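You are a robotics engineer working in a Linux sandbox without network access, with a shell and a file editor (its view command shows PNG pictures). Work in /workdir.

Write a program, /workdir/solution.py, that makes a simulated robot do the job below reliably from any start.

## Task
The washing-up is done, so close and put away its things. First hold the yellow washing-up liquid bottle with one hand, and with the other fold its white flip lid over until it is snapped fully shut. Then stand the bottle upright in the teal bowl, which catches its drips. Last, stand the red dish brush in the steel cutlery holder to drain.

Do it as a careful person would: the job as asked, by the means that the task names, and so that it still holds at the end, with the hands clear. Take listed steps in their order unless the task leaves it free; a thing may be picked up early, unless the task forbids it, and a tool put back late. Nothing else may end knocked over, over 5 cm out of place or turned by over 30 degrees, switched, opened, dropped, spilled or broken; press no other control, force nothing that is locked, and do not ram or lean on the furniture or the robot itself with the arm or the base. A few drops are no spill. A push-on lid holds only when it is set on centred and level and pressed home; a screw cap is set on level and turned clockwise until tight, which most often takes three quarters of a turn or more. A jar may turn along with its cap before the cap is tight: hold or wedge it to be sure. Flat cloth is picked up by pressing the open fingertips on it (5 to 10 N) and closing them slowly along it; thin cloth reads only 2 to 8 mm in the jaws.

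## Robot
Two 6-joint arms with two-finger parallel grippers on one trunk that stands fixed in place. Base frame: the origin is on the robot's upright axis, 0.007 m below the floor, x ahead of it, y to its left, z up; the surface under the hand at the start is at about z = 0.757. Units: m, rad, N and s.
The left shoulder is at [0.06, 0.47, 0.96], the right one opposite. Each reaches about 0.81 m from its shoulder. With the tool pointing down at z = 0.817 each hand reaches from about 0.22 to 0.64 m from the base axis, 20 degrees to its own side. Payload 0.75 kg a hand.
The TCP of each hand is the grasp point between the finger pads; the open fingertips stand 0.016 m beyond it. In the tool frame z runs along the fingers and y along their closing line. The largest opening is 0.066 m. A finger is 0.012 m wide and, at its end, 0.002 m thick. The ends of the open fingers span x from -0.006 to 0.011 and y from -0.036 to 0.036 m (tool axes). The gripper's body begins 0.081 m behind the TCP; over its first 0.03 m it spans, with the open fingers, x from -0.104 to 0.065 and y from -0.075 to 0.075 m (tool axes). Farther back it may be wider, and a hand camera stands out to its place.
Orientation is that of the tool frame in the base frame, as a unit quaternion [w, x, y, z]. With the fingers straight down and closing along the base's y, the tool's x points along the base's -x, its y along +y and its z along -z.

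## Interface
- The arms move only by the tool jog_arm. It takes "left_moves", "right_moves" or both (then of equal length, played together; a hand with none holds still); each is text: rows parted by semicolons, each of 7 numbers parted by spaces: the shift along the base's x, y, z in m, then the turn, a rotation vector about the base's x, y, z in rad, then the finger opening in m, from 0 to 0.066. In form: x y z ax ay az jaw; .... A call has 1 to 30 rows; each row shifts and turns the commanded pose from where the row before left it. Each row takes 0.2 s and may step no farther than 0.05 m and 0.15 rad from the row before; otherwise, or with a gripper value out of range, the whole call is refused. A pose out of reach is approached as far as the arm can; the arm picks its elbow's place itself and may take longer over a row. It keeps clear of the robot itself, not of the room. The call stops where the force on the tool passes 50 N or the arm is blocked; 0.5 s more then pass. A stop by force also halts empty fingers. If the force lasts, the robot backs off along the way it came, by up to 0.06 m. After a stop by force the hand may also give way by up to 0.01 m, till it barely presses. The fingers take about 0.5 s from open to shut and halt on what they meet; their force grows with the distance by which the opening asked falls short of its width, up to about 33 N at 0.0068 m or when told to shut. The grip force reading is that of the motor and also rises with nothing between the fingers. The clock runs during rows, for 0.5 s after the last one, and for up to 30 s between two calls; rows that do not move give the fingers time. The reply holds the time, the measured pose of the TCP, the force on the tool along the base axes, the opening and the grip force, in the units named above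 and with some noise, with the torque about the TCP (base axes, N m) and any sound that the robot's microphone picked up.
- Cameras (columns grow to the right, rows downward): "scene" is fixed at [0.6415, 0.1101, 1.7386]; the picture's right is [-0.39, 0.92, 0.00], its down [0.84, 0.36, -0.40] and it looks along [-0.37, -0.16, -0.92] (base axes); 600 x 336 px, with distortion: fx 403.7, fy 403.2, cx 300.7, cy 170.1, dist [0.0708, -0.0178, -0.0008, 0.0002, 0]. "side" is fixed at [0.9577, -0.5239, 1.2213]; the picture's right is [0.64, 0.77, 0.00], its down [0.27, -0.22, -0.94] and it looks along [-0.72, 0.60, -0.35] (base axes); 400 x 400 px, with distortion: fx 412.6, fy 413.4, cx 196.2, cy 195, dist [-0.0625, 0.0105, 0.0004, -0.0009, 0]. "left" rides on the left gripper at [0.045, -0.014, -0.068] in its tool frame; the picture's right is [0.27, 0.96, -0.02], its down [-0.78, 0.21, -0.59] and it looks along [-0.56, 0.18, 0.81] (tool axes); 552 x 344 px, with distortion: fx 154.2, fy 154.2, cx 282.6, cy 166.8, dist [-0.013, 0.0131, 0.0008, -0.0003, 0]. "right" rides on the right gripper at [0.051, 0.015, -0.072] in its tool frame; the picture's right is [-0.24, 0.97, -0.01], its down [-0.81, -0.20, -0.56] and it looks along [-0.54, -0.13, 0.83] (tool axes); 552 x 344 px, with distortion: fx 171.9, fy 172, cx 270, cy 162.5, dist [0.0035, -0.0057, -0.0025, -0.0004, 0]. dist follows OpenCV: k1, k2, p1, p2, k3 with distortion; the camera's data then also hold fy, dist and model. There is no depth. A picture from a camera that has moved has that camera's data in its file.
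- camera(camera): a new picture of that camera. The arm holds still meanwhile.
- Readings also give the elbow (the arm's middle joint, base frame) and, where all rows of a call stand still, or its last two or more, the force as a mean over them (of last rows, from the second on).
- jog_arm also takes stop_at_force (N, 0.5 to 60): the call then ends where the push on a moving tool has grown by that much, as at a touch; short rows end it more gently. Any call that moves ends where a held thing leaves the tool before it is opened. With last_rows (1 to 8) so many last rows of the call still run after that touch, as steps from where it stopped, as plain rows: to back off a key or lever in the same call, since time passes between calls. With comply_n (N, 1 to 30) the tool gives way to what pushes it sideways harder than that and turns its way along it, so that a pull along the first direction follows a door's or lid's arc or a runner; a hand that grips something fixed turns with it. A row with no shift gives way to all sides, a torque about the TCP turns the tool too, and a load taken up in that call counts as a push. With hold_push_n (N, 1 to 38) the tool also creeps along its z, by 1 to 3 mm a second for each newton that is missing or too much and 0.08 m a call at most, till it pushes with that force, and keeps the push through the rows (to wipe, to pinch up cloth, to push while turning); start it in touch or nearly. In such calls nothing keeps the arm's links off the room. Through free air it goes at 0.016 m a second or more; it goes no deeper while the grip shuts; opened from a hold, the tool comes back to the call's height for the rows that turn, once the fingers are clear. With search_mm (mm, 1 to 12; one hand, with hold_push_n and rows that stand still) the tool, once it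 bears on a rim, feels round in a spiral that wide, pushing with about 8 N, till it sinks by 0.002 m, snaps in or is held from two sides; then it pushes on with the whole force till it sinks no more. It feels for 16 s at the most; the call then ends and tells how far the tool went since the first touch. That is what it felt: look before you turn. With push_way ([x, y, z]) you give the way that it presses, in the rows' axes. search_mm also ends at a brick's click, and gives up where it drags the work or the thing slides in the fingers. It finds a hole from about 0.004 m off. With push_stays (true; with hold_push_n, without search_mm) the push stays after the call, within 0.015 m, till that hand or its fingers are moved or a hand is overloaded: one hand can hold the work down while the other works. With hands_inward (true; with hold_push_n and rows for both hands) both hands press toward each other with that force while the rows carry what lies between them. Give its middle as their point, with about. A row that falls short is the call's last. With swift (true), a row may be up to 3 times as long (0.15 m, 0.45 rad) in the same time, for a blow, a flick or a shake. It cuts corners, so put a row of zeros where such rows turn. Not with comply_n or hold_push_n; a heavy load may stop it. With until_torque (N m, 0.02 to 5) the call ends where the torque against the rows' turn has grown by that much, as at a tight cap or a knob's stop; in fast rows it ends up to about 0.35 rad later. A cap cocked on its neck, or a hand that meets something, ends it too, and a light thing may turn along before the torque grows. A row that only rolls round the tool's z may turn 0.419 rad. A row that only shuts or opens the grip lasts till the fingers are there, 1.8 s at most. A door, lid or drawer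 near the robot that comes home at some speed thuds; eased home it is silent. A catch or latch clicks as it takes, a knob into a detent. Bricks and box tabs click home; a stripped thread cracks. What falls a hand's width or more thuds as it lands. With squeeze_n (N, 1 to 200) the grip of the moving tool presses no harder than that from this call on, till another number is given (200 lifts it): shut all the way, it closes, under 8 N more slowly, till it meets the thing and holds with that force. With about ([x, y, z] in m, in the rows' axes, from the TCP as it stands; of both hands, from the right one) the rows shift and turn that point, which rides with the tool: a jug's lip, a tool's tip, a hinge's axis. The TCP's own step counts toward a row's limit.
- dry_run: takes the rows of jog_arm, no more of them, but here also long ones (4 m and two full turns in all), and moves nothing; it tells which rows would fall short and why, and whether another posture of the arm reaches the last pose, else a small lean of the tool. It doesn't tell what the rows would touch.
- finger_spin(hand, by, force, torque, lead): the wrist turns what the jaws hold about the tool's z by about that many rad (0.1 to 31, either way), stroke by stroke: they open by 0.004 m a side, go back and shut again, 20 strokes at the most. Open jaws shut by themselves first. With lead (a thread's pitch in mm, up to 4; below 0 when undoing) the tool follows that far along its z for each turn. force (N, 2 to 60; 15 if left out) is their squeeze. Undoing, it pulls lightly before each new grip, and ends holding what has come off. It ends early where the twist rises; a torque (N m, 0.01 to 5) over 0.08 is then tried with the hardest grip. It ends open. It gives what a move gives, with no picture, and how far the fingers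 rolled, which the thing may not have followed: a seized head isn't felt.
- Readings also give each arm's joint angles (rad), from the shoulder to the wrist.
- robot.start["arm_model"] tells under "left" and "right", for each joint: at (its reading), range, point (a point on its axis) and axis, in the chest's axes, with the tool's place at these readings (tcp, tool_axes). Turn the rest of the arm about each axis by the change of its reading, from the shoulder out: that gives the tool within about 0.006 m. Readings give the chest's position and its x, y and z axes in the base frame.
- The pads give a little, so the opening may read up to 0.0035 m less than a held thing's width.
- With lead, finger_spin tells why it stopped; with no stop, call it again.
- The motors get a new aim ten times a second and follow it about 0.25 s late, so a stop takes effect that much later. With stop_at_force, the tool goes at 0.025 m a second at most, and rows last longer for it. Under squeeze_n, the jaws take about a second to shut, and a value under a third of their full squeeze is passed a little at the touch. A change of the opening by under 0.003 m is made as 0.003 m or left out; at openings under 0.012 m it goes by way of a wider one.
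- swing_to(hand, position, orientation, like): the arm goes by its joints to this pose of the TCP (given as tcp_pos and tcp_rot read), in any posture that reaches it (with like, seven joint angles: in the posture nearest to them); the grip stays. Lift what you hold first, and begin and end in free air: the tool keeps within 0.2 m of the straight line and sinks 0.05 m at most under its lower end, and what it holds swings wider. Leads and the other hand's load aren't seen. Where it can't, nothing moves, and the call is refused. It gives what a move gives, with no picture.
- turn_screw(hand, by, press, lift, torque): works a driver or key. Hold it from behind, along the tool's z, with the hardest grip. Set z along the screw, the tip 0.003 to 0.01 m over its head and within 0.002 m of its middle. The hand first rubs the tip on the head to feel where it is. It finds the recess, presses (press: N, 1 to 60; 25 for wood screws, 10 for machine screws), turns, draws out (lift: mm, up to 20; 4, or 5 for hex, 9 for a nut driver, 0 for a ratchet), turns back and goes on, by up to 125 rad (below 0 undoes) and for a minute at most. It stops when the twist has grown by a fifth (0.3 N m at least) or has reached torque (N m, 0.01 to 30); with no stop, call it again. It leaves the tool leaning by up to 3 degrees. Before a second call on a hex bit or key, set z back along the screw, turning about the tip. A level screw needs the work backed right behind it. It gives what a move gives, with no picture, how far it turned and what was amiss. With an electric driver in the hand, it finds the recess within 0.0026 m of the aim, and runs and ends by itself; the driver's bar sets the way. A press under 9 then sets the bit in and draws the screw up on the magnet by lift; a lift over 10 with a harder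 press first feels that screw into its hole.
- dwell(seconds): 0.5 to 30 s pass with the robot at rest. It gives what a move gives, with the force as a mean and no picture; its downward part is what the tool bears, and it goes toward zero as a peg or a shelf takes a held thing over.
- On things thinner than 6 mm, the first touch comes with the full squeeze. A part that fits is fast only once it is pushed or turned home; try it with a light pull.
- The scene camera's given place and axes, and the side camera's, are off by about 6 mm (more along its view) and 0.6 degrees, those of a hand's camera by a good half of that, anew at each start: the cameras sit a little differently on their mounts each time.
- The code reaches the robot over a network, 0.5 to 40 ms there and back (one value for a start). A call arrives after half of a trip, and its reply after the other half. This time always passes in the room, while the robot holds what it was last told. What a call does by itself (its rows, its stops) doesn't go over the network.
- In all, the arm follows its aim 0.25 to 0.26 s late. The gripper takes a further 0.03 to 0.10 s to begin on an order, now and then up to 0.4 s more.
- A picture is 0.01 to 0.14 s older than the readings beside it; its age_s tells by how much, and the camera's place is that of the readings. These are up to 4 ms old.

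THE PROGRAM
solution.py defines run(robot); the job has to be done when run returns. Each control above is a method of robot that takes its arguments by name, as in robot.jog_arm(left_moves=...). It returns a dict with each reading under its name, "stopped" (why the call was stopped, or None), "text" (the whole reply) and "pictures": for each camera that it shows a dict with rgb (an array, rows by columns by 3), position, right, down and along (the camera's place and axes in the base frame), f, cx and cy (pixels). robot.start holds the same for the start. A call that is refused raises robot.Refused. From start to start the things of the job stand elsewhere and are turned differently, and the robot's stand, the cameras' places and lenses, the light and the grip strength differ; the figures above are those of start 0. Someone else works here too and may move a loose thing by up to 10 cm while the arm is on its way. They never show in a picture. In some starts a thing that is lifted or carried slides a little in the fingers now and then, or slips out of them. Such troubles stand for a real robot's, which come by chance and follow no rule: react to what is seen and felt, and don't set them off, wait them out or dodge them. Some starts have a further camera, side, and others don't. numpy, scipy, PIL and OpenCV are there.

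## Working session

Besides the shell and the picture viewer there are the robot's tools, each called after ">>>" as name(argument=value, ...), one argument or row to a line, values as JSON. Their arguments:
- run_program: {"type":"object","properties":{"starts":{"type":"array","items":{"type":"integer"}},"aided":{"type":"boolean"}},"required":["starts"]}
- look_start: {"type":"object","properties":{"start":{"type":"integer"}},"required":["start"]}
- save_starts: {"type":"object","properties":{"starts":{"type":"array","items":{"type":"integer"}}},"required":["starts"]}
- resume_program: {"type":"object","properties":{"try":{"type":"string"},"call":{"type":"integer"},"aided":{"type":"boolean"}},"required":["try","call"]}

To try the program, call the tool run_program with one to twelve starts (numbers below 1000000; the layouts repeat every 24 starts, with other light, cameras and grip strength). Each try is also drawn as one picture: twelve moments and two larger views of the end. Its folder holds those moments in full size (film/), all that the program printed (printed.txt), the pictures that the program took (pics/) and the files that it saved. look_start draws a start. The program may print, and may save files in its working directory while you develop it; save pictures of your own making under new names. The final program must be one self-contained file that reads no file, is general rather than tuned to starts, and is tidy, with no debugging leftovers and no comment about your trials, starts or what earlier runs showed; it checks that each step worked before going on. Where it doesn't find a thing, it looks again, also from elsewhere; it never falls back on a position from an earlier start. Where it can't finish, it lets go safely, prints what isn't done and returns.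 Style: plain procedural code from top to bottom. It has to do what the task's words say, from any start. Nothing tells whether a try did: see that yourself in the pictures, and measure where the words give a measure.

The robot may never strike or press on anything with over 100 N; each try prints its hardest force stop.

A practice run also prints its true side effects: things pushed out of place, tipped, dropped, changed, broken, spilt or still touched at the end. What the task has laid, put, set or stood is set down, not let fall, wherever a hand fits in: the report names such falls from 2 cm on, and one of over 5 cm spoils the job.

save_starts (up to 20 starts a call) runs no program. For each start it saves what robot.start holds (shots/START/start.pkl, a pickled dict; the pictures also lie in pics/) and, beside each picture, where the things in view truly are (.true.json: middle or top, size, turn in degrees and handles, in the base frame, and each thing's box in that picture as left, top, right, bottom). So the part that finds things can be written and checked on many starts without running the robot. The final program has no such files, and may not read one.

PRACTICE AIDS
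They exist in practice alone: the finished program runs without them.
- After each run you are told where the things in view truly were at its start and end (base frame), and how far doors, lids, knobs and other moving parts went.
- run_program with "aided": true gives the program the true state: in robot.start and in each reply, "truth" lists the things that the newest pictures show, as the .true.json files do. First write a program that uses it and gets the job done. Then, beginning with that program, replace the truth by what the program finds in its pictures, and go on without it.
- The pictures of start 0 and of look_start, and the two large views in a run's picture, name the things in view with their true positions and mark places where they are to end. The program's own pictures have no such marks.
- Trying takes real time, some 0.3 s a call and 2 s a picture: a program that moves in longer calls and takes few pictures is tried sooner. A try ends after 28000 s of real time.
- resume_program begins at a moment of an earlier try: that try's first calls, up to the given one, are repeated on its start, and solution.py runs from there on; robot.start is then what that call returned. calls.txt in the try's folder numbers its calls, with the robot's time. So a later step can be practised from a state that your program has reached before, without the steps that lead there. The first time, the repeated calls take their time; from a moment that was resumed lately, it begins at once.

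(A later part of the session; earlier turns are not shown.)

```bash
cd /workdir; wc -l solution.py; ls runs | grep '^027'; cat runs/027_start48012/printed.txt; echo ----; cat runs/027_start48006/printed.txt; echo ----; cat runs/027_start48009/printed.txt
```

```text
1371 solution.py
027_start48000
027_start48003
027_start48005
027_start48006
027_start48007
027_start48009
027_start48012
027_start48013
027_start48014
027_start48015
027_start48018
027_start48019
Trouble: there is no free way for the bottle
Trouble: there is no free way for the bottle
Trouble: there is no free way for the bottle
Trouble: there is no free way for the bottle
Done: shut the lid; stand the bottle in the bowl; stand the brush in the holder
----
Trouble: the arm stopped: stopped in row 8 (right hand): the held thing left the tool; the commanded pose is now the measured one
Done: shut the lid; stand the bottle in the bowl; stand the brush in the holder
----
Trouble: the arm stopped: stopped in row 9 (left hand): the held thing left the tool; the commanded pose is now the measured one
Trouble: it found no way there; nothing moved
Trouble: the arm stopped: stopped in row 6 (right hand): the held thing left the tool; the commanded pose is now the measured one
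Done: shut the lid; stand the bottle in the bowl; stand the brush in the holder
```

```bash
cd /workdir; sed -n 1,520p solution.py
```

```text
"""Shuts the washing-up liquid, stands it in the bowl and stands the brush in the cutlery holder.

Poses are 4 x 4 matrices in the base frame; most helpers also take stacks of them.
All that is known about the robot and the counter is kept in the dict `job`.
"""
from contextlib import suppress
from itertools import product

import cv2
import numpy as np
from scipy import ndimage
from scipy.spatial.transform import Rotation

X, Y, Z = np.eye(3)
DEG = np.pi / 180
inv = np.linalg.inv
norm = np.linalg.norm


# ---------------------------------------------------------------- geometry

def shift(offset):
    offset = np.asarray(offset, float)
    pose = np.tile(np.eye(4), offset.shape[:-1] + (1, 1))
    pose[..., :3, 3] = offset
    return pose


def turn(axis, angle=1.0):
    vector = np.multiply.outer(angle, axis)
    pose = shift(0 * vector)
    matrices = Rotation.from_rotvec(vector.reshape(-1, 3)).as_matrix()
    pose[..., :3, :3] = matrices.reshape(vector.shape + (3,))
    return pose


def origin(pose):
    return pose[..., :3, 3]


def apply(pose, points):
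    return points @ np.swapaxes(pose[..., :3, :3], -1, -2) + pose[..., None, :3, 3]


def step_between(start, end):
    """The shift and the rotation vector, in base axes, that lead from one pose to the other."""
    rotation = Rotation.from_matrix(end[:3, :3] @ start[:3, :3].T)
    return np.r_[origin(end) - origin(start), rotation.as_rotvec()]


def distance_between(pose, other):
    return norm(origin(pose) - origin(other))


def unlikeness(poses, other):
    """How much poses differ from another: 1 for a shift of 0.1 m or a turn of about 40 degrees."""
    return norm((poses - other) * [1, 1, 1, 10], axis=(-2, -1))


def is_upright(pose, tolerance=20 * DEG):
    return pose[2, 2] > np.cos(tolerance)


def stepped(pose, step, part=1.0):
    place = origin(pose) + np.multiply.outer(part, step[:3])
    return shift(place) @ turn(step[3:], part) @ shift(-origin(pose)) @ pose


def line(*corners):
    """Closely spaced poses along straight lines through the given ones."""
    poses = [corners[0][None]]
    for start, end in zip(corners, corners[1:]):
        step = step_between(start, end)
        count = int(max(norm(step[:3]) / 0.015, norm(step[3:]) / 0.06)) + 1
        poses.append(stepped(start, step, np.arange(1, count + 1) / count))
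    return np.concatenate(poses)


def wrap(angle):
    return (angle + np.pi) % (2 * np.pi) - np.pi


def bearing(vector):
    return np.arctan2(vector[..., 1], vector[..., 0])


def aim(heading, pitch, roll=0.0):
    """The tool pointing along a heading and pitched down; at no roll its camera is underneath."""
    return turn(Z, heading) @ turn(Y, pitch + np.pi / 2) @ turn(Z, roll)


# ---------------------------------------------------------------- the arms

HANDS = ("left", "right")
CAMERAS = ("scene", *HANDS)
OTHER = {"left": "right", "right": "left"}
SHOULDER = {"left": np.array([0.06, 0.47, 0.96]), "right": np.array([0.06, -0.47, 0.96])}
JOINT_SENSE = {"left": np.array([-1, 1, 1, -1, 1, -1]), "right": np.ones(6)}
JOINT_LOW = np.array([-3.0, -1.75, 0.1, -2.95, -1.75, -2.95])
JOINT_HIGH = np.array([3.0, 1.2, 3.05, 2.95, 2.12, 2.95])
UPPER_ARM = np.array([0.05955, 0.0, 0.3])
FOREARM = 0.3
HAND_LENGTH = 0.1997
OPEN = 0.066


def elbow_pose(hand, joints):
    upper = shift(SHOULDER[hand]) @ turn(Z, joints[..., 0]) @ turn(Y, joints[..., 1])
    return upper @ shift(UPPER_ARM) @ turn(Y, joints[..., 2] - np.pi / 2)


def read_pose(hand, joints):
    """The tool's pose as the motors read it."""
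    wrist = turn(X, joints[..., 3]) @ turn(Y, joints[..., 4]) @ turn(X, joints[..., 5])
    hand_end = shift(HAND_LENGTH * X) @ turn(Y, np.pi / 2)
    return elbow_pose(hand, joints) @ shift(FOREARM * X) @ wrist @ hand_end


def true_pose(errors, hand, joints):
    """The tool's pose, given the errors of the six joints' readings and of the shoulder's place."""
    return shift(errors[hand][6:9]) @ read_pose(hand, joints + errors[hand][:6])


def solve_joints(job, hand, tool, bend):
    """Joint readings that truly put the tool there, with the wrist bent down (1) or up (-1).

    Also tells which of the poses are within reach.
    """
    errors = job["errors"][hand]
    wrist = origin(tool) - HAND_LENGTH * tool[..., :3, 2] - SHOULDER[hand] - errors[6:9]
    upper = norm(UPPER_ARM)
    distance = norm(wrist, axis=-1)
    span = np.clip(distance, 0.1, upper + FOREARM - 0.004)
    rise = np.arcsin(wrist[..., 2] / distance)
    at_shoulder = np.arccos((upper**2 + span**2 - FOREARM**2) / (2 * upper * span))
    slope = np.arccos((FOREARM**2 + span**2 - upper**2) / (2 * FOREARM * span)) - rise
    lean = np.arctan2(UPPER_ARM[2], UPPER_ARM[0]) - rise - at_shoulder
    rest = turn(Y, -slope) @ turn(Z, -bearing(wrist)) @ tool @ turn(Y, -np.pi / 2)
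    joints = np.stack([
        bearing(wrist), lean, slope + np.pi / 2 - lean,
        np.arctan2(bend * rest[..., 1, 0], -bend * rest[..., 2, 0]),
        bend * np.arccos(np.clip(rest[..., 0, 0], -1, 1)),
        np.arctan2(bend * rest[..., 0, 1], bend * rest[..., 0, 2])], axis=-1) - errors[:6]
    return joints, (span == distance) & np.all((JOINT_LOW < joints) & (joints < JOINT_HIGH), -1)


def joints_now(job, hand):
    return np.delete(job["reply"][hand + "_joint angles"], 2) * JOINT_SENSE[hand]


def tool_now(job, hand):
    return true_pose(job["errors"], hand, joints_now(job, hand))


# ---------------------------------------------------------------- shapes

def solid(*profile):
    """Points on an upright solid of oval rings: (height, half width along x, along y) in mm."""
    angles = np.arange(0, 360, 12) * DEG
    points = [(a * np.cos(t), b * np.sin(t), z) for z, a, b in profile for t in angles]
    return np.array(points) / 1000


# Balls are rows of x, y, z and radius. The brush lies bristles down with its head toward +x.
HANDLE = np.array([
    [-125, -120, -110, -80, -50, -20, 10, 40, 65, 90], [0] * 10,
    [8.9, 7.8, 10.1, 12.4, 15.9, 22.1, 29.5, 35.1, 36.9, 33.2],
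    [5.2, 10.4, 11.7, 12.4, 12.5, 10.8, 8.6, 8.1, 9.3, 11.7]]).T / 1000
HEAD = np.array([99, 0, 20, 27]) / 1000
HANDLE_RINGS = [ball[:3] + ball[3] * solid((0, 750, 1000))[::2, ::-1] for ball in HANDLE]
CIRCLE = solid((0, 1000, 1000))
UNIT_BALL = solid((-900, 450, 450), (-350, 950, 950), (350, 950, 950), (900, 450, 450))[::3]

# The convex parts that make up each thing's outline, from the middle of its underside.
PARTS = {
    "bottle": [solid((0, 16, 22.5), (9, 25, 31.5), (116, 25, 31.5), (157, 13, 17), (162, 14, 14))],
    "bowl": [solid((0, 37, 37), (18, 60, 60), (37, 69, 69), (56, 75, 75), (75.5, 77.7, 77.7))],
    "brush": [np.vstack(HANDLE_RINGS[i:i + 3]) for i in range(len(HANDLE) - 2)]
    + [solid((26.7, 20.4, 20.4), (34.7, 20.4, 20.4), (41.7, 10, 10)) + 0.0973 * X],
    "holder": [solid((0, 48, 48), (115, 50, 50))],
}
MIDDLE = {name: shift(np.vstack(parts).mean(0)) for name, parts in PARTS.items()}
RADIUS = {"bowl": 0.078, "holder": 0.049}
HEIGHT = {"bowl": 0.075, "holder": 0.114}
BALLS = {
    "bottle": np.array([[0, 0, 30, 32], [0, 0, 65, 32], [0, 0, 100, 32], [0, 0, 135, 25],
                        [0, 0, 172, 19]]) / 1000,
    "brush": np.vstack([HEAD, HANDLE[::-1]]),
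    **{name: np.array([[0, 0, HEIGHT[name] - RADIUS[name], RADIUS[name]]]) for name in RADIUS},
}
THINGS = ("holder", "bowl", "bottle", "brush")
HOME = {"bottle": "bowl", "brush": "holder"}
FLOOR = {"bowl": 0.007, "holder": 0.004}
COLOURS = {"bottle": (55, 0.5), "bowl": (180, 0.5), "brush": (0, 0.4)}  # hue, saturation
NECK, CAP = 0.15, 0.17  # heights on the bottle
HINGE = np.array([0.017, 0.0, 0.183])  # the lid opens toward the bottle's +x
LID_RADIUS = 0.017
SHUT_ANGLE = 17 * DEG  # the most that a shut lid seems to be open in the pictures
PLATFORM_FRONT, PLATFORM_TOP = 0.18, 0.835  # the robot's own platform
PLATFORM = np.array([*product([0, 0.1, PLATFORM_FRONT], np.arange(-6, 7) / 10, [PLATFORM_TOP])])
DISHES_HEIGHT = 0.14


def lid_pose(bottle, angle):
    return bottle @ shift(HINGE) @ turn(Y, angle) @ shift([-0.0175, 0, 0.003])


def thing_balls(job, name, pose):
    balls = BALLS[name]
    if name == "bottle":
        balls = np.vstack([balls, np.r_[origin(lid_pose(np.eye(4), job["lid"])), 0.02]])
    return placed_balls(pose, balls)


def placed_balls(pose, balls):
    centres = apply(pose, balls[:, :3])
    return np.concatenate([centres, 0 * centres[..., :1] + balls[:, 3:]], -1)


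def hand_balls(job, hand, tool, opening):
    """Balls that cover the fingers, the gripper's body, the wrist and the camera."""
    finger = zip([11, 2, -9, -22, -39, -62], [6, 8, 10, 13, 19, 22])
    balls = [(3, side * (500 * opening + r - 3), z, r) for z, r in finger for side in (-1, 1)]
    balls += [(x, y, -92, 20) for x in (-15, 15) for y in (-60, 60)]
    balls += [(0, 0, -115, 36), (0, 0, -160, 38), (0, 0, -200, 38), (-55, 0, -112, 28),
              (-88, 0, -112, 32), (*(1000 * job["lens"][hand] - 10 * Z), 23)]
    return placed_balls(tool, np.array(balls) / 1000)


def arm_balls(job, hand, joints, opening):
    forearm = np.array([(x, 0, 0, 0.038) for x in np.linspace(0, FOREARM - 0.05, 6)])
    return np.concatenate([hand_balls(job, hand, true_pose(job["errors"], hand, joints), opening),
                           placed_balls(elbow_pose(hand, joints), forearm)], -2)


def put_away_poses(job, name):
    """The bottle upright in the bowl, or the brush leaning in the holder, turned every way.

    The brush stands head down, for with its head up it can tip the light holder over.
    """
    home, headings = HOME[name], np.arange(0, 360, 12) * DEG
    centred = shift(origin(job["things"][home])) @ turn(Z, headings)
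    if name == "bottle":
        return centred @ shift(FLOOR[home] * Z)
    chord = HEAD - HANDLE[6]
    head_down = turn(Y, np.arctan2(chord[2], chord[0]) + np.pi / 2) @ shift(-HANDLE[6, :3])
    on_rim = centred @ shift([RADIUS[home] - 0.016, 0, HEIGHT[home]]) @ turn(Y, 17 * DEG)
    return np.vstack([on_rim @ turn(Z, roll * DEG) @ head_down for roll in (0, 90, -90)])



# ---------------------------------------------------------------- pictures

def white_balanced(rgb):
    greys = rgb[(rgb.min(-1) > 70) & (rgb.max(-1) < 245) & (rgb.min(-1) > 0.7 * rgb.max(-1))]
    cast = np.median(greys / greys.mean(1, keepdims=True), 0) if len(greys) > 1000 else 1
    return rgb / cast


def colour_patches(rgb, name):
    """Where the picture has the thing's colour, and the edge points with their outward normals."""
    red, green, blue = cv2.split(rgb)
    hue, saturation, _ = cv2.split(cv2.cvtColor(rgb / 255, cv2.COLOR_RGB2HSV))
    tint = {"bottle": np.minimum(red, green) - blue, "bowl": np.minimum(green, blue) - red,
            "brush": red - np.maximum(green, blue)}[name]
    own_hue, vivid = COLOURS[name]
    off_hue = abs(wrap((hue - own_hue) * DEG))
    likely = (off_hue < 21 * DEG) & (saturation > 0.6 * vivid) & (tint > 20)
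    sure = ndimage.binary_propagation(likely & (saturation > vivid), mask=likely)
    peak = cv2.dilate(np.where(sure, tint, 0), np.ones((5, 5)))
    trough = np.clip(cv2.erode(tint, np.ones((5, 5))), -0.6 * peak, 0)
    level = np.where(peak > 0, tint - (peak + trough) / 2, -10)
    mask = ndimage.binary_fill_holes(level > 0)
    soft = cv2.GaussianBlur(mask.astype(np.float32), (0, 0), 1.5)
    outward = -np.dstack(np.gradient(soft)[::-1])
    edges = []
    for axis in (0, 1):
        row, col = np.nonzero(np.diff(mask, axis=axis))
        part = level[row, col] / (level[row, col] - level[row + 1 - axis, col + axis])
        normals = outward[row, col] / (norm(outward[row, col], axis=1, keepdims=True) + 1e-9)
        edges.append(np.c_[col + part * axis, row + part * (1 - axis), normals])
    return mask, np.vstack(edges)


def white_patches(rgb):
    usual, brightest = np.percentile(rgb.min(-1), [60, 99.9])
    return ndimage.binary_dilation(rgb.min(-1) > 0.25 * usual + 0.75 * brightest, iterations=2)


def edge_directions(rgb):
    """Complex picture: twice the angle of each edge's normal, with a size of up to 1."""
    slope = cv2.Sobel(rgb, cv2.CV_32F, 1, 0) / 8 + 1j * cv2.Sobel(rgb, cv2.CV_32F, 0, 1) / 8
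    doubled = ndimage.gaussian_filter((slope**2).mean(-1), 0.7)
    return doubled / (ndimage.gaussian_filter((abs(slope)**2).mean(-1), 1.5) + 16)


def make_view(job, camera, picture):
    """A picture without lens distortion, with its edges and the posture of the robot."""
    lens = np.array([[picture["f"], 0, picture["cx"]],
                     [0, picture.get("fy", picture["f"]), picture["cy"]], [0, 0, 1]], float)
    distortion = np.array(picture.get("dist", np.zeros(5)), float)
    rgb = np.asarray(picture["rgb"], np.float32)
    maps = cv2.initUndistortRectifyMap(lens, distortion, None, lens, rgb.shape[1::-1], cv2.CV_32F)
    inside = cv2.remap(np.ones(rgb.shape[:2]), *maps, cv2.INTER_LINEAR) > 0.99
    rgb = cv2.remap(rgb, *maps, cv2.INTER_LINEAR, borderMode=cv2.BORDER_REPLICATE)
    rgb = cv2.GaussianBlur(white_balanced(rgb), (0, 0), 0.5)
    pose = shift(picture["position"])
    pose[:3, :3] = Rotation.from_matrix(
        np.c_[picture["right"], picture["down"], picture["along"]]).as_matrix()
    view = {"camera": camera, "lens": lens, "given pose": pose, "inside": inside, "rgb": rgb,
            "joints": {hand: joints_now(job, hand) for hand in HANDS},
            "opening": {hand: job["reply"][hand + "_opening"] for hand in HANDS},
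            "patches": {name: colour_patches(rgb, name) for name in COLOURS},
            "white": white_patches(rgb), "directions": edge_directions(rgb)}
    place_view(job, view, job["errors"])
    return view


def camera_pose(errors, view):
    camera = view["camera"]
    mount = shift(errors[camera][-6:-3]) @ turn(errors[camera][-3:])
    if camera not in HANDS:
        return view["given pose"] @ mount
    joints = view["joints"][camera]
    tool_error = true_pose(errors, camera, joints) @ inv(read_pose(camera, joints))
    return tool_error @ view["given pose"] @ mount


def place_view(job, view, errors):
    """Works out where the camera truly was and which pixels the robot leaves clear."""
    view["pose"] = camera_pose(errors, view)
    arms = [arm_balls({**job, "errors": errors}, hand, view["joints"][hand], view["opening"][hand])
            for hand in HANDS]
    view["clear"] = view["inside"] & ~balls_mask(view, np.vstack(arms))
    view["clear"] &= ~parts_mask(view, [PLATFORM])


def project(view, points, pose=None):
    """Pixels of points in the base frame, and how many pixels a metre spans there."""
    local = apply(inv(view["pose"] if pose is None else pose), points)
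    scale = np.diag(view["lens"])[:2] / np.maximum(local[..., 2:], 0.005)
    return local[..., :2] * scale + view["lens"][:2, 2], scale[..., 0]


def sample(image, pixels):
    """The image's values at these pixels; zero outside it."""
    col, row = np.moveaxis(np.round(pixels).astype(int), -1, 0)
    inside = (0 <= row) & (row < image.shape[0]) & (0 <= col) & (col < image.shape[1])
    return image[row * inside, col * inside] * inside


def parts_mask(view, parts, border=0):
    mask = np.zeros(np.add(view["inside"].shape, 2 * border), np.uint8)
    for part in parts:
        part = part[apply(inv(view["pose"]), part)[:, 2] > 0.005]
        if len(part):
            pixels = np.round(project(view, part)[0] + border).astype(np.int32)
            cv2.fillConvexPoly(mask, cv2.convexHull(pixels), 1)
    return mask > 0


def balls_mask(view, balls):
    ahead = apply(inv(view["pose"]), balls[:, :3])[:, 2] > balls[:, 3]
    return parts_mask(view, [ball[:3] + (ball[3] + 0.002) * UNIT_BALL for ball in balls[ahead]])


# ---------------------------------------------------------------- fitting outlines

def match_outline(view, name, pose, reach):
    """Pairs coloured edges with points of the thing's outline that face the same way."""
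    pixels = [project(view, apply(pose, part))[0] for part in PARTS[name]]
    blur = 1 + 0.001 * view["lens"][0, 0] / norm(middle(name, pose) - origin(view["pose"]))
    reach = reach * blur
    low, high = np.vstack(pixels).min(0) - reach, np.vstack(pixels).max(0) + reach
    edges = view["patches"][name][1]
    edges = edges[np.all((low < edges[:, :2]) & (edges[:, :2] < high), 1)]
    edges = edges[sample(view["clear"], edges[:, :2])]
    if name == "bottle":
        edges = edges[~sample(view["white"], edges[:, :2])]
    seen, facing = np.hsplit(edges[::len(edges) // 160 + 1], 2)
    least, distance = np.full((2, len(seen)), np.inf)
    points, normals = np.zeros((len(seen), 3)), np.zeros((len(seen), 2))
    for part, corners in zip(PARTS[name], pixels):
        first = cv2.convexHull(corners.astype(np.float32), returnPoints=False)[:, 0]
        second = np.roll(first, -1)
        sides = corners[second] - corners[first]
        lengths = norm(sides, axis=1, keepdims=True) + 1e-9
        outward = sides[:, ::-1] * [1, -1] / lengths
        gaps = seen @ outward.T - np.sum(outward * corners[first], 1)
        side = np.where(facing @ outward.T > 0.7, gaps, -np.inf).argmax(1)
        offset = seen - corners[first[side]]
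        along = np.clip(np.sum(offset * sides[side], 1, keepdims=True) / lengths[side]**2, 0, 1)
        offset = offset - along * sides[side]
        cost = np.sum(offset * outward[side], 1) + abs(np.sum(offset * (sides / lengths)[side], 1))
        better = cost < least
        points[better] = (part[first[side]] * (1 - along) + part[second[side]] * along)[better]
        normals[better], least[better] = outward[side][better], cost[better]
        distance[better] = norm(offset[better], axis=1)
    near = distance < reach
    if name == "bottle":  # its cap hides the top of the neck, and the bowl may hide its foot
        beyond = seen + np.multiply.outer([3, 6, 9], facing)
        beside_bowl = sample(view["patches"]["bowl"][0], beyond).any(0)
        near &= (points[:, 2] < NECK) & ~(beside_bowl & (points[:, 2] < 0.03))
    return points[near], seen[near], normals[near] / blur


def fit_outlines(views, unpack, spread, tolerances):
    """Robust least squares on the outlines, with a tolerance (pixels) that narrows step by step.

    unpack turns the unknowns into camera poses and things' poses; spread is how far each
    unknown is expected to lie from zero.
    """
    def misfit(values):
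        cameras, poses = unpack(values @ scales)
        return np.concatenate([
            normals * (project(views[i], apply(poses[name], points), cameras[i])[0] - seen)
            for i, name, points, seen, normals in matches]).sum(1)

    scales = np.diag(spread)[spread > 0]
    values, unit = np.zeros(len(scales)), np.eye(len(scales))
    for tolerance in tolerances:
        cameras, poses = unpack(values @ scales)
        placed = [{**view, "pose": camera} for view, camera in zip(views, cameras)]
        matches = [(i, name, *match_outline(view, name, pose, 4 * tolerance))
                   for i, view in enumerate(placed) for name, pose in poses.items()]
        gaps = misfit(values)
        slopes = np.array([misfit(values + 1e-4 * way) - gaps for way in unit]) / 1e-4
        weighted = slopes / (tolerance**2 + gaps**2)
        values = values - np.linalg.solve(weighted @ slopes.T + unit, weighted @ gaps + values)
    return values @ scales


def middle(name, pose):
    return origin(pose @ MIDDLE[name])


def nudged(name, pose, step):
    """The thing's pose after a step that turns it about its middle."""
    return stepped(pose @ MIDDLE[name], step) @ inv(MIDDLE[name])


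def fit_pose(views, name, guess, spread, tolerances=(6, 4, 3, 2, 1.5, 1, 0.7, 0.7)):
    def unpack(step):
        return [view["pose"] for view in views], {name: nudged(name, guess, step)}

    return nudged(name, guess, fit_outlines(views, unpack, spread, tolerances))


def agreement(job, views, name, pose):
    """For each view, the shares of the outline that are seen there and that are plainly missing."""
    shares = []
    for view in views:
        border = 100
        mask = parts_mask(view, [apply(pose, part) for part in PARTS[name]], border)
        rims = cv2.findContours(mask.astype(np.uint8), cv2.RETR_EXTERNAL, cv2.CHAIN_APPROX_NONE)[0]
        outline = np.vstack(rims)[::2, 0] - border if rims else np.full((1, 2), -border)
        _, edges, _ = match_outline(view, name, pose, 1.5)
        spacing = 2 + len(outline) / 80
        seen = norm(outline[:, None] - edges, axis=2).min(1, initial=np.inf) < spacing
        covered = [view["patches"][other][0] for other in COLOURS if other != name]
        if "holder" in job["things"]:
            covered.append(parts_mask(view, [apply(job["things"]["holder"], PARTS["holder"][0])]))
        if name == "bottle":
            lid_reach = 20 + 32 * np.sin(job["lid"] / 2)
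            top = solid((160, 19, 19), (190, lid_reach, lid_reach))
            covered += [parts_mask(view, [apply(pose, top)]), view["white"]]
        covered = ndimage.maximum_filter(np.any(covered, 0), 5)
        plain = sample(view["clear"] & ~covered, outline)
        shares.append((seen.mean(), (plain & ~seen).mean()))
    return np.transpose(shares)


# ---------------------------------------------------------------- finding things

STANDING = np.array([0.05, 0.05, 0.0003, 0.001, 0.001, 0.6])  # spread of a pose on the counter
LOOSE = np.array([0.01, 0.01, 0.01, 0.1, 0.1, 0.2])
ANYHOW = np.array([0.03, 0.03, 0.02, 0.3, 0.3, 0.3])
WORK_LOW, WORK_HIGH = np.array([0.17, -0.56]), np.array([0.8, 0.56])  # what the arms can reach


def guesses(job, view, name, fallen):
    """Rough poses for the thing, from the view's larger patches of its colour."""
    labels, _ = ndimage.label(view["patches"][name][0])
    sizes = np.bincount(labels.ravel())[1:]
    height = 0.025 if fallen or name == "brush" else 0.06
    for label in np.argsort(-sizes)[:5]:
        row, col = np.nonzero(labels == label + 1)
        rays = np.c_[col, row, np.ones(len(row))] @ (view["pose"][:3, :3] @ inv(view["lens"])).T
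        if sizes[label] < 40 or rays[:, 2].max() > -0.1:
            continue
        eye = origin(view["pose"])
        spots = eye + rays * (job["counter"] + height - eye[2]) / rays[:, 2:]
        centre = spots.mean(0)
        widths, axes = np.linalg.eigh(np.cov(spots[:, :2].T))
        if np.any(centre[:2] < WORK_LOW) or np.any(centre[:2] > WORK_HIGH) or widths[1] < 0.009**2:
            continue
        at = shift(centre) @ turn(Z, bearing(axes[:, 1]))
        if not fallen:
            for heading in {"bowl": [0], "bottle": [0, 90], "brush": [0, 180]}[name]:
                yield at @ turn(Z, heading * DEG) @ shift(-height * Z)
        elif name == "bottle":
            for heading, tilt in product((0, 180), (90, 50)):
                yield at @ turn(Z, heading * DEG) @ turn(Y, tilt * DEG) @ shift(-0.07 * Z)
        elif name == "brush":
            for heading, roll in product((0, 180), (0, 90, 180, 270)):
                yield at @ turn(Z, heading * DEG) @ turn(X, roll * DEG) @ shift(-height * Z)


def best_pose(job, views, name, poses, least_support=0.1):
    """The pose that the views bear out best and how well, from 0 (not at all) to 1."""
    best, best_support, quality = None, least_support, 0.0
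    for pose in poses:
        seen, missing = agreement(job, views, name, pose)
        if seen.sum() - missing.sum() > best_support:
            best, best_support = pose, seen.sum() - missing.sum()
            quality = seen.sum() / (seen.sum() + missing.sum())
    return best, quality


def is_held(job, name):
```

```bash
cd /workdir; sed -n 520,960p solution.py
```

```text
def is_held(job, name):
    return job["held"] is not None and job["held"]["name"] == name


def expected(job, name):
    """Where the thing should be if nothing has happened to it, and the spread of that pose."""
    things = job["things"]
    if is_held(job, name):
        return tool_now(job, job["held"]["hand"]) @ inv(job["held"]["grip"]), LOOSE
    if not is_upright(things[name]):
        return things[name], LOOSE
    place = np.r_[origin(things[name])[:2], job["counter"]]
    if name == "bottle" and "bowl" in things and norm(place - origin(things["bowl"])) < 0.05:
        place += FLOOR["bowl"] * Z
    return shift(place) @ turn(Z, bearing(things[name][:3, 0])), STANDING


def search(job, views, name, fallen):
    """Takes the best fit of each single view and fits it to all the views."""
    spread, poses = ANYHOW if fallen else STANDING, []
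    for view in views:
        fits = [fit_pose([view], name, guess, spread, (8, 5, 3, 2, 1))
                for guess in guesses(job, view, name, fallen)]
        pose, _ = best_pose(job, [view], name, fits, 0.25)
        if pose is not None:
            poses.append(fit_pose(views, name, pose, spread))
    return poses


def find_coloured(job, views, name, needed):
    """The thing's pose, or None: as expected, else moved, else swung in the fingers or fallen."""
    last = [expected(job, name)] if name in job["things"] else []
    poses = [fit_pose(views, name, *guess) for guess in last]
    if best_pose(job, views, name, poses)[1] < 0.87 and not is_held(job, name):
        poses += search(job, views, name, fallen=False)
    if best_pose(job, views, name, poses)[1] < 0.7 and needed and name in HOME:
        if is_held(job, name):
            widest = 12 if name == "bottle" and is_upright(job["held"]["taken from"]) else 96
            swings = turn(Y, np.arange(-widest, widest + 1, 12) * DEG)
            swung = tool_now(job, job["held"]["hand"]) @ swings @ inv(job["held"]["grip"])
            poses += [fit_pose(views, name, pose, LOOSE) for pose in swung]
        else:
            at_home = put_away_poses(job, name)[::5] if HOME[name] in job["things"] else []
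            poses += [fit_pose(views, name, pose, ANYHOW) for pose in (*poses[:1], *at_home)]
            poses += search(job, views, name, fallen=True)
    pose, quality = best_pose(job, views, name, poses)
    return pose if quality > 0.55 else None


def edge_scores(view, points, tangents):
    """How well the view's edges run along these tangents at these points, from -1 to 1."""
    pixels = project(view, points)[0]
    along = (project(view, points + 0.001 * tangents)[0] - pixels) @ [1, 1j]
    edges = sample(view["directions"] * view["clear"], pixels)
    return -np.real(edges * np.exp(-2j * np.angle(along)))


def grid(*axes):
    return np.stack(np.meshgrid(*axes), -1).reshape(-1, len(axes))


def holder_evidence(view, spots):
    """Above zero where the holder's rim and sides show, below where they are plainly missing."""
    across = np.cross(Z, spots - origin(view["pose"]))
    across *= RADIUS["holder"] / norm(across, axis=1, keepdims=True)
    side, height = grid([-1, 1], np.linspace(0.015, HEIGHT["holder"] - 0.01, 8)).T[..., None]
    sides = spots[:, None] + side * across[:, None] + height * Z
    rims = spots[:, None] + (RADIUS["holder"] - 0.002) * CIRCLE + HEIGHT["holder"] * Z
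    points = np.hstack([rims, sides])
    scores = edge_scores(view, points, np.vstack([np.cross(Z, CIRCLE), side * Z]))
    plain = view["clear"] & ~np.any([mask for mask, _ in view["patches"].values()], 0)
    pixels, scale = project(view, points)
    return np.mean((scores - 0.35) * sample(plain, pixels) * np.minimum(scale / 400, 1), 1)


def find_holder(job, views):
    """The steel holder has no colour of its own, so it is found by its edges alone."""
    def evidence(spots):
        marks = sum(holder_evidence(view, spots) for view in views)
        if "holder" in job["things"]:
            moved = norm(spots - origin(job["things"]["holder"]), axis=1)
            marks += np.interp(moved, [0, 0.015, 0.12, 0.15], [0.45, 0, 0, -0.5])
        return marks

    coarse = grid(*map(np.arange, WORK_LOW, WORK_HIGH, [0.005] * 2), [job["counter"]])
    nearby = grid(*[np.linspace(-0.003, 0.003, 5)] * 2, [0])
    fine = np.vstack(coarse[np.argsort(-evidence(coarse))[:20], None] + nearby)
    marks = evidence(fine)
    return shift(fine[marks.argmax()]) if marks.max() > 0.35 else None


def lid_scores(view, lids):
    """How well the view shows a round white lid in each of these poses."""
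    ring = apply(lids, LID_RADIUS * CIRCLE)
    sight, outward = origin(view["pose"]) - ring, ring - origin(lids)[:, None]
    axis = lids[:, None, :3, 2]
    face = -np.sign(np.sum(sight * outward, -1) * np.sum(sight * axis, -1))[..., None]
    edges = edge_scores(view, ring + 0.003 * face * axis, np.cross(axis, outward))
    in_sight = sample(view["clear"], project(view, ring)[0])
    white = sample((view["white"] - 0.5) * view["clear"], project(view, ring - 0.4 * outward)[0])
    return np.mean(edges - 0.25 * in_sight + 0.4 * white, 1)


def find_lid(job, views):
    """Sets which way the lid points, and with it the bottle's turn, and how far it is open."""
    twists, angles = grid(np.arange(-180, 180, 4), np.arange(0, 151, 5)).T * DEG
    bottles = job["things"]["bottle"] @ turn(Z, twists)
    lids = lid_pose(bottles, angles)
    scores = sum(lid_scores(view, lids) for view in views)
    cap = max(scores[angles == 0].max(), 0)  # the bare cap looks much like a shut lid
    scores -= cap * np.interp(angles / DEG, [30, 70], [0.5, 0])
    change = abs(twists) + abs(angles - job["lid"])
    best = np.argmax(scores - (change if is_held(job, "bottle") else np.minimum(change, 1) / 2))
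    job["things"]["bottle"], job["lid"] = bottles[best], angles[best]


def find_things(job, views, names, needed=()):
    """Updates the poses of these things and notes which of them were not found."""
    job["unseen"] = []
    for name in names:
        if name == "holder":
            pose = find_holder(job, views)
        else:
            pose = find_coloured(job, views, name, name in needed)
        if pose is None:
            job["unseen"].append(name)
        else:
            job["things"][name] = pose


# Spreads of the errors: six joints, the shoulder's place, the camera's place and its turn.
ARM_ERRORS = np.r_[np.array([1, 1, 1, 3, 1.5, 3]) * DEG, [0.005] * 3, [0.003] * 3, [0.3 * DEG] * 3]
SCENE_ERRORS = np.r_[np.zeros(9), [0.007] * 3, [0.6 * DEG] * 3]
NO_ERRORS = dict.fromkeys(CAMERAS, 0 * ARM_ERRORS)
PLAY = np.r_[[0.3 * DEG] * 6, np.zeros(9)]  # the part that changes from posture to posture


def align(job, views):
    """Makes the views agree on the things by fitting the play of the arm in each of them.

    Until the robot is calibrated, its lasting errors and the counter's height are fitted too.
    """
    things = {name: expected(job, name) for name in COLOURS if name in job["things"]}
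    spread = np.concatenate([
        np.r_[0.01, SCENE_ERRORS, ARM_ERRORS, ARM_ERRORS] * (not job["calibrated"]),
        *(PLAY * (view["camera"] in HANDS) for view in views),
        *(freedom for _, freedom in things.values())])

    def unknowns(values):
        (rise,), changes, steps = np.split(values, [1, -6 * len(things)])
        changes, plays = np.split(changes.reshape(-1, len(PLAY)), [len(CAMERAS)])
        lasting = {name: job["lasting errors"][name] + row for name, row in zip(CAMERAS, changes)}
        errors = [{**lasting, view["camera"]: lasting[view["camera"]] + play}
                  for view, play in zip(views, plays)]
        poses = {name: shift(rise * Z) @ nudged(name, things[name][0], step)
                 for name, step in zip(things, steps.reshape(-1, 6))}
        return rise, lasting, errors, poses

    def unpack(values):
        _, _, errors, poses = unknowns(values)
        return list(map(camera_pose, errors, views)), poses

    tolerances = np.geomspace(6, 0.7, 7) if job["calibrated"] else np.geomspace(10, 0.7, 11)
    rise, lasting, errors, poses = unknowns(fit_outlines(views, unpack, spread, tolerances))
    if not job["calibrated"]:
        job["lasting errors"], job["things"], job["counter"] = lasting, poses, job["counter"] + rise
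    job["errors"] = {camera: errors[i][camera] for i, camera in enumerate(CAMERAS)}
    for view, view_errors in zip(views, errors):
        place_view(job, view, view_errors)


# ---------------------------------------------------------------- planning

WORK_MIDDLE = np.array([0.42, 0.0, 0.82])  # where both hands reach well
# Room to leave around things, as ample as can be, and the opening that goes with each.
# The last is only for fetching a thing out of a corner with the very fingertips.
MARGINS = (0.02, 0.008, 0.001, -0.005)
JAWS = {"bottle": (OPEN, OPEN, 0.048, 0.048), "brush": (0.045, 0.045, 0.036, 0.032)}


def headroom(job, balls, ignored, margin):
    """How far each ball is above the counter, the platform or the thing that stands below it.

    To the sides of the job's things and beyond them, other dishes are taken to stand.
    """
    columns = {"shoulders": np.array([(*SHOULDER[hand][:2], 0.91, 0.09) for hand in HANDS])}
    for name, pose in job["things"].items():
        columns[name] = thing_balls(job, name, pose)
    things = np.vstack([columns[name] for name in job["things"]] + [np.r_[WORK_MIDDLE, 0]])
    _, right = np.min(things[:, :2] - things[:, 3:], 0) - 0.045
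    far, left = np.max(things[:, :2] + things[:, 3:], 0) + 0.045
    x, y, z, radius = np.moveaxis(balls, -1, 0)
    outside = np.max([x - far, y - left, right - y], 0) + radius > 0
    ground = np.maximum(job["counter"] + outside * DISHES_HEIGHT,
                        (x - radius < PLATFORM_FRONT + margin) * (PLATFORM_TOP + margin))
    columns.pop(ignored, None)
    for column_x, column_y, column_z, width in np.vstack(list(columns.values())):
        over = np.hypot(x - column_x, y - column_y) < radius + width + margin
        ground = np.maximum(ground, over * (column_z + width + margin))
    return z - radius - ground


def gap_between(balls, others):
    """For each set of balls, the least gap to the other balls."""
    distances = norm(balls[..., None, :3] - others[:, :3], axis=-1)
    return (distances - balls[..., 3:] - others[:, 3]).min((-2, -1))


def resting_arm(job, hand):
    return arm_balls(job, hand, joints_now(job, hand), job["jaw"][hand])


def postures(job, plan, tools):
    """The joints for these tool poses and how awkward each is (infinite where it can't be).

    A plan names the hand, the bend of its wrist, its opening, the thing that it may touch and
    the margin to keep from all else.
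    """
    joints, possible = solve_joints(job, plan["hand"], tools, plan["bend"])
    ahead, sideways, upward = np.moveaxis(tools[..., :3, 2], -1, 0)
    possible &= abs(joints[..., 4]) > 0.22  # a straight wrist can't follow a path
    possible &= joints[..., 2] > 0.85  # in a stretched arm, friction reads as a great force
    possible &= (ahead > 0.25) | (upward < -0.6)  # a low wrist stays on the robot's side
    balls = arm_balls(job, plan["hand"], joints[possible], plan["jaw"])
    gaps = gap_between(balls, resting_arm(job, OTHER[plan["hand"]]))
    heights = headroom(job, balls, plan["name"], plan["margin"]).min(-1)
    possible[possible] = (heights > min(plan["margin"], 0)) & (gaps > max(plan["margin"], 0.02))
    cost = (1.5 * sideways**2 + 3 * np.maximum(-ahead, 0)
            + 4 * np.maximum(0.45 - abs(joints[..., 4]), 0)
            + np.sum(np.maximum(abs(joints[..., [3, 5]]) - 1.5, 0), -1) / 2
            + 12 * np.maximum(1.2 - joints[..., 2], 0) + 2 * np.maximum(joints[..., 2] - 2.55, 0))
    return joints, np.where(possible, cost, np.inf)


def can_follow(job, plan, path):
    joints, cost = postures(job, plan, path)
    return np.isfinite(cost).all() and abs(np.diff(joints, axis=0)).max() < 0.35


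def way_in(tool):
    """Corners of the way to a grip: down from above, then forward along the fingers."""
    behind = tool @ shift(-0.07 * Z)
    return shift(0.07 * Z) @ behind, behind, tool


def grips(name, pose, margin):
    """Tool poses in the thing's own frame, each with how much less it is to be preferred."""
    if name == "bottle" and not is_upright(pose):
        end, tilt, lean = grid([0, 180], range(-60, 61, 15), [-22, 0, 22]).T * DEG
        on_cap = shift(origin(pose @ shift(CAP * Z))) @ turn(Z, bearing(pose[:3, 2]))
        tools = on_cap @ turn(X, lean) @ aim(end, np.pi / 2 + tilt) @ shift([-0.003, 0, 0.002])
        return inv(pose) @ tools, 2 * abs(tilt) + 3 * abs(lean)
    if name == "bottle":
        heading, pitch = grid(np.arange(0, 360, 8), [0, 10, 18]).T * DEG
        poses = shift(NECK * Z) @ aim(heading, pitch) @ shift([-0.003, 0, 0.002])
        return poses, 3 * abs(pitch - 10 * DEG)
    # Only a deep grip on the thick part of the handle is firm enough to lift the brush high.
    places, shorts = ([3, 4], [4, 7]) if margin > 0 else ([3, 4, 5, 7], [4, 9, 13])
    place, short, end, tilt, lean = grid(places, shorts, [0, 180], range(-45, 46, 15),
                                         range(0, 360, 10)).T
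    poses = (shift(HANDLE[place, :3]) @ turn(X, lean * DEG) @ aim(end * DEG, (90 + tilt) * DEG)
             @ shift(np.outer(short, -0.001 * Z) - 0.003 * X))
    return poses, abs(place - 4) + abs(tilt) / 20 + abs(np.sin(2 * lean * DEG)) + short / 3


def plan_grips(job, name, margin):
    """Yields every way in which a hand can take the thing where it is."""
    poses, costs = grips(name, job["things"][name], margin)
    tools = job["things"][name] @ poses
    for failed in job["failed grips"]:
        costs = costs + 5 * (unlikeness(tools, failed) < 0.6)
    for hand, bend in product(HANDS, (1, -1)):
        plan = {"hand": hand, "bend": bend, "name": name, "margin": margin,
                "jaw": JAWS[name][MARGINS.index(margin)]}
        joints, awkward = postures(job, plan, tools)
        for i in np.flatnonzero(np.isfinite(awkward)):
            if can_follow(job, plan, line(*way_in(tools[i]))):
                yield {**plan, "grip": poses[i], "joints": joints[i], "cost": costs[i] + awkward[i]}


def carrying_path(job, plan, goal):
    """Tool poses that lift the thing no higher than needed and end above the goal."""
    name, grip = plan["name"], plan["grip"]
    tools = line(job["things"][name] @ grip, goal @ grip)
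    balls = np.concatenate([thing_balls(job, name, tools @ inv(grip)),
                            hand_balls(job, plan["hand"], tools, plan["jaw"])], 1)
    near = np.array([headroom(job, balls, name, gap) < -0.012 for gap in (-0.03, -0.012, 0, 0.015)])
    if not near[0].any() and np.all(near <= near[:, :1]):  # it gets no nearer to anything
        return line(tools[0], *shift(0.012 * Z) @ tools[[0, -1]])
    if name == "brush":  # it may swing head down in the fingers
        hanging = placed_balls(shift(origin(tools)), np.array([[0, 0, -0.14, HEAD[3]]]))
        balls = np.hstack([balls, hanging])
    needed = np.maximum(0.012 - headroom(job, balls, name, 0.028).min(1), 0)
    needed = np.minimum(np.maximum.accumulate(needed), np.maximum.accumulate(needed[::-1])[::-1])
    apart = abs(np.subtract.outer(*[np.arange(len(tools))] * 2))
    lift = np.max(needed - 0.02 * np.maximum(apart - 1, 0), 1)
    lifted = shift(np.outer(lift, Z)) @ tools
    return np.concatenate([line(tools[0], lifted[0]), lifted[1:]])


def plan_carrying(job, plans, goals, goal_costs):
    """The easiest pair of a grip and a goal for which the whole way is free, or None."""
    options = []
    for plan in plans:
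        joints, awkward = postures(job, plan, goals @ plan["grip"])
        costs = plan["cost"] + goal_costs + awkward + 0.2 * abs(joints - plan["joints"]).sum(1)
        options += [(costs[i], plan, goals[i]) for i in np.flatnonzero(np.isfinite(costs))]
    for _, plan, goal in sorted(options, key=lambda option: option[0])[:1000]:
        path = carrying_path(job, plan, goal)
        down_and_out = line(path[-1], *way_in(goal @ plan["grip"])[::-1])
        if can_follow(job, plan, np.concatenate([path, down_and_out])):
            return {**plan, "goal": goal, "path": path}
    return None


def plan_transfer(job, name, goals, goal_costs, margins=MARGINS):
    for margin in margins:
        plan = plan_carrying(job, plan_grips(job, name, margin), goals, goal_costs)
        if plan:
            return plan
    return None


def plan_raising(job):
    """A grip on the fallen bottle's cap and the arc that raises it about its foot, or None.

    Where the arm's reach calls for it, the bottle spins and its cap pivots between the fingers.
    """
    bottle, parts = job["things"]["bottle"], np.linspace(0, 1, 25)
    axis = np.cross(bottle[:3, 2], Z)
    rising = stepped(bottle, np.r_[-0.015 * Z, axis / norm(axis) * np.arccos(bottle[2, 2])], parts)
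    turns = sorted(grid(range(-135, 136, 45), range(-120, 121, 30)) * DEG, key=norm)
    for margin in MARGINS:
        plans = sorted(plan_grips(job, "bottle", margin), key=lambda plan: plan["cost"])
        for (spin, pivot), plan in product(turns, plans[:20]):
            path = rising @ turn(Z, spin * parts) @ plan["grip"] @ turn(Y, pivot * parts)
            if can_follow(job, plan, np.concatenate([path, line(*way_in(path[-1])[::-1])])):
                return {**plan, "goal": rising[-1] @ turn(Z, spin), "path": path}
    return None


def folding_way(bottle, heading, pitch):
    """Corners for the shut fingertips: in under the open lid and with it round the hinge."""
    angles = np.array([45, -3, -5, 20, 50, 80, 110, 135, 148]) * DEG
    radii = np.array([110, 70, 40, 30, 28, 28, 28, 30, 34]) / 1000
    tips = HINGE + np.c_[radii * np.cos(angles), 0 * radii, radii * np.sin(angles)]
    return shift(apply(bottle, tips)) @ aim(heading, pitch) @ shift([-0.003, 0, -0.012])


def plan_pushes(job, hand):
    """Yields the ways in which this hand can fold the lid, with all that its arm sweeps."""
    bottle = job["things"]["bottle"]
    plan = {"hand": hand, "bend": 1, "name": "bottle", "jaw": 0.0, "margin": MARGINS[0]}
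    for slant, pitch in grid([0, -12, 12, -24, 24, -35, 35, -45, 45], [48, 38]) * DEG:
        angles = bearing(-bottle[:3, 0]) + slant, pitch
        path = line(*folding_way(bottle, *angles))
        if can_follow(job, plan, path):
            joints, awkward = postures(job, plan, path)
            yield {**plan, "angles": angles, "cost": awkward.max() / 2 + 3 * slant**2 - pitch,
                   "sweep": np.vstack(arm_balls(job, hand, joints[::-2], 0.0))}


def plan_folding(job):
    """A hold for one hand, with a push for the other that keeps clear of it, or None."""
    pushes = {hand: list(plan_pushes(job, hand)) for hand in HANDS}
    for margin in MARGINS[:2] if any(pushes.values()) else ():
        pairs = [(hold, push) for hold in plan_grips(job, "bottle", margin)
                 for push in pushes[OTHER[hold["hand"]]]]
        for hold, push in sorted(pairs, key=lambda pair: pair[0]["cost"] + pair[1]["cost"]):
            balls = arm_balls(job, hold["hand"], hold["joints"], 0.03)
            all_but_fingertips = balls[balls[:, 3] > 0.015]
            if gap_between(all_but_fingertips, push["sweep"]) > 0.025:
                return {**hold, "push": push, "cost": hold["cost"] + push["cost"]}
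    return None


def plan_step(job, name):
    """The plan for what is next to be done with the thing, or None."""
    if not job["shut"]:
        return plan_folding(job)
    return plan_transfer(job, name, put_away_poses(job, name), 0, MARGINS[:-1])


def handier_poses(job, name, like):
    """Free places near the thing, rated by reach, room and where an open lid would point.

    The brush lies on the same side as in the given pose.
    """
    rolled = turn(X, np.arctan2(*like[2, 1:3]) if name == "brush" else 0.0)
    underside = apply(rolled, np.vstack(PARTS[name]))[:, 2].min()
    place = np.r_[middle(name, job["things"][name])[:2], job["counter"] - underside]
    length, swerve, heading = grid([0, 0.04, 0.08, 0.13, 0.19], range(-60, 61, 30),
                                   range(0, 360, 15)).T
    inward = turn(Z, bearing(WORK_MIDDLE - place) + swerve * DEG)[:, :3, 0]
    poses = shift(place + length[:, None] * inward) @ turn(Z, heading * DEG) @ rolled
    to_shoulders = np.array([SHOULDER[hand] - origin(poses) for hand in HANDS])
    reach = norm(to_shoulders[..., :2], axis=-1).max(0)
    costs = 20 * abs(length - 0.04) + 60 * np.maximum(reach - 0.66, 0) + unlikeness(poses, like) / 2
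    if not job["shut"]:
        costs += 5 * np.maximum(abs(wrap(bearing(to_shoulders) - heading * DEG)).min(0), 15 * DEG)
    balls = thing_balls(job, name, poses)
    cramped = [headroom(job, balls, name, room).min(1) < -0.01 for room in (0.012, 0.04, 0.07)]
    free = ~cramped[0] & ((length > 0) | (swerve == 0))
    return poses[free], (costs + 2 * sum(cramped))[free]


# ---------------------------------------------------------------- moving

# Friction makes each joint trail its command by about this much, so commands lead by as much.
FRICTION_LAG = np.array([0.18, 0.8, 0.4, 0.22, 0.22, 0.1]) * DEG


def command(job, control, **arguments):
    job["reply"] = getattr(job["robot"], control)(**arguments)
    job["clicked"] |= "click" in str(job["reply"].get("heard"))
    if job["reply"]["stopped"]:
        raise RuntimeError(f"the arm stopped: {job['reply']['stopped']}")


def jog(job, hand, steps, **options):
    rows = (" ".join(f"{value:.5f}" for value in (*step, job["jaw"][hand])) for step in steps)
    command(job, "jog_arm", **{hand + "_moves": "; ".join(rows)}, **options)


def set_jaw(job, hand, opening, squeeze=200):
    job["jaw"][hand] = opening
    jog(job, hand, np.zeros((2, 6)), squeeze_n=squeeze)


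def bend_now(job, hand):
    return np.sign(joints_now(job, hand)[4] + job["errors"][hand][4])


def move(job, hand, *corners, **options):
    """Moves the tool along straight lines through these true poses."""
    path = line(tool_now(job, hand), *corners)[1:]
    path, _ = solve_joints(job, hand, path, bend_now(job, hand))
    for first in range(0, len(path), 30):
        targets = np.vstack([joints_now(job, hand), path[first:first + 30]])
        leads = [job["lead"][hand]]
        for change in np.diff(targets, axis=0):
```

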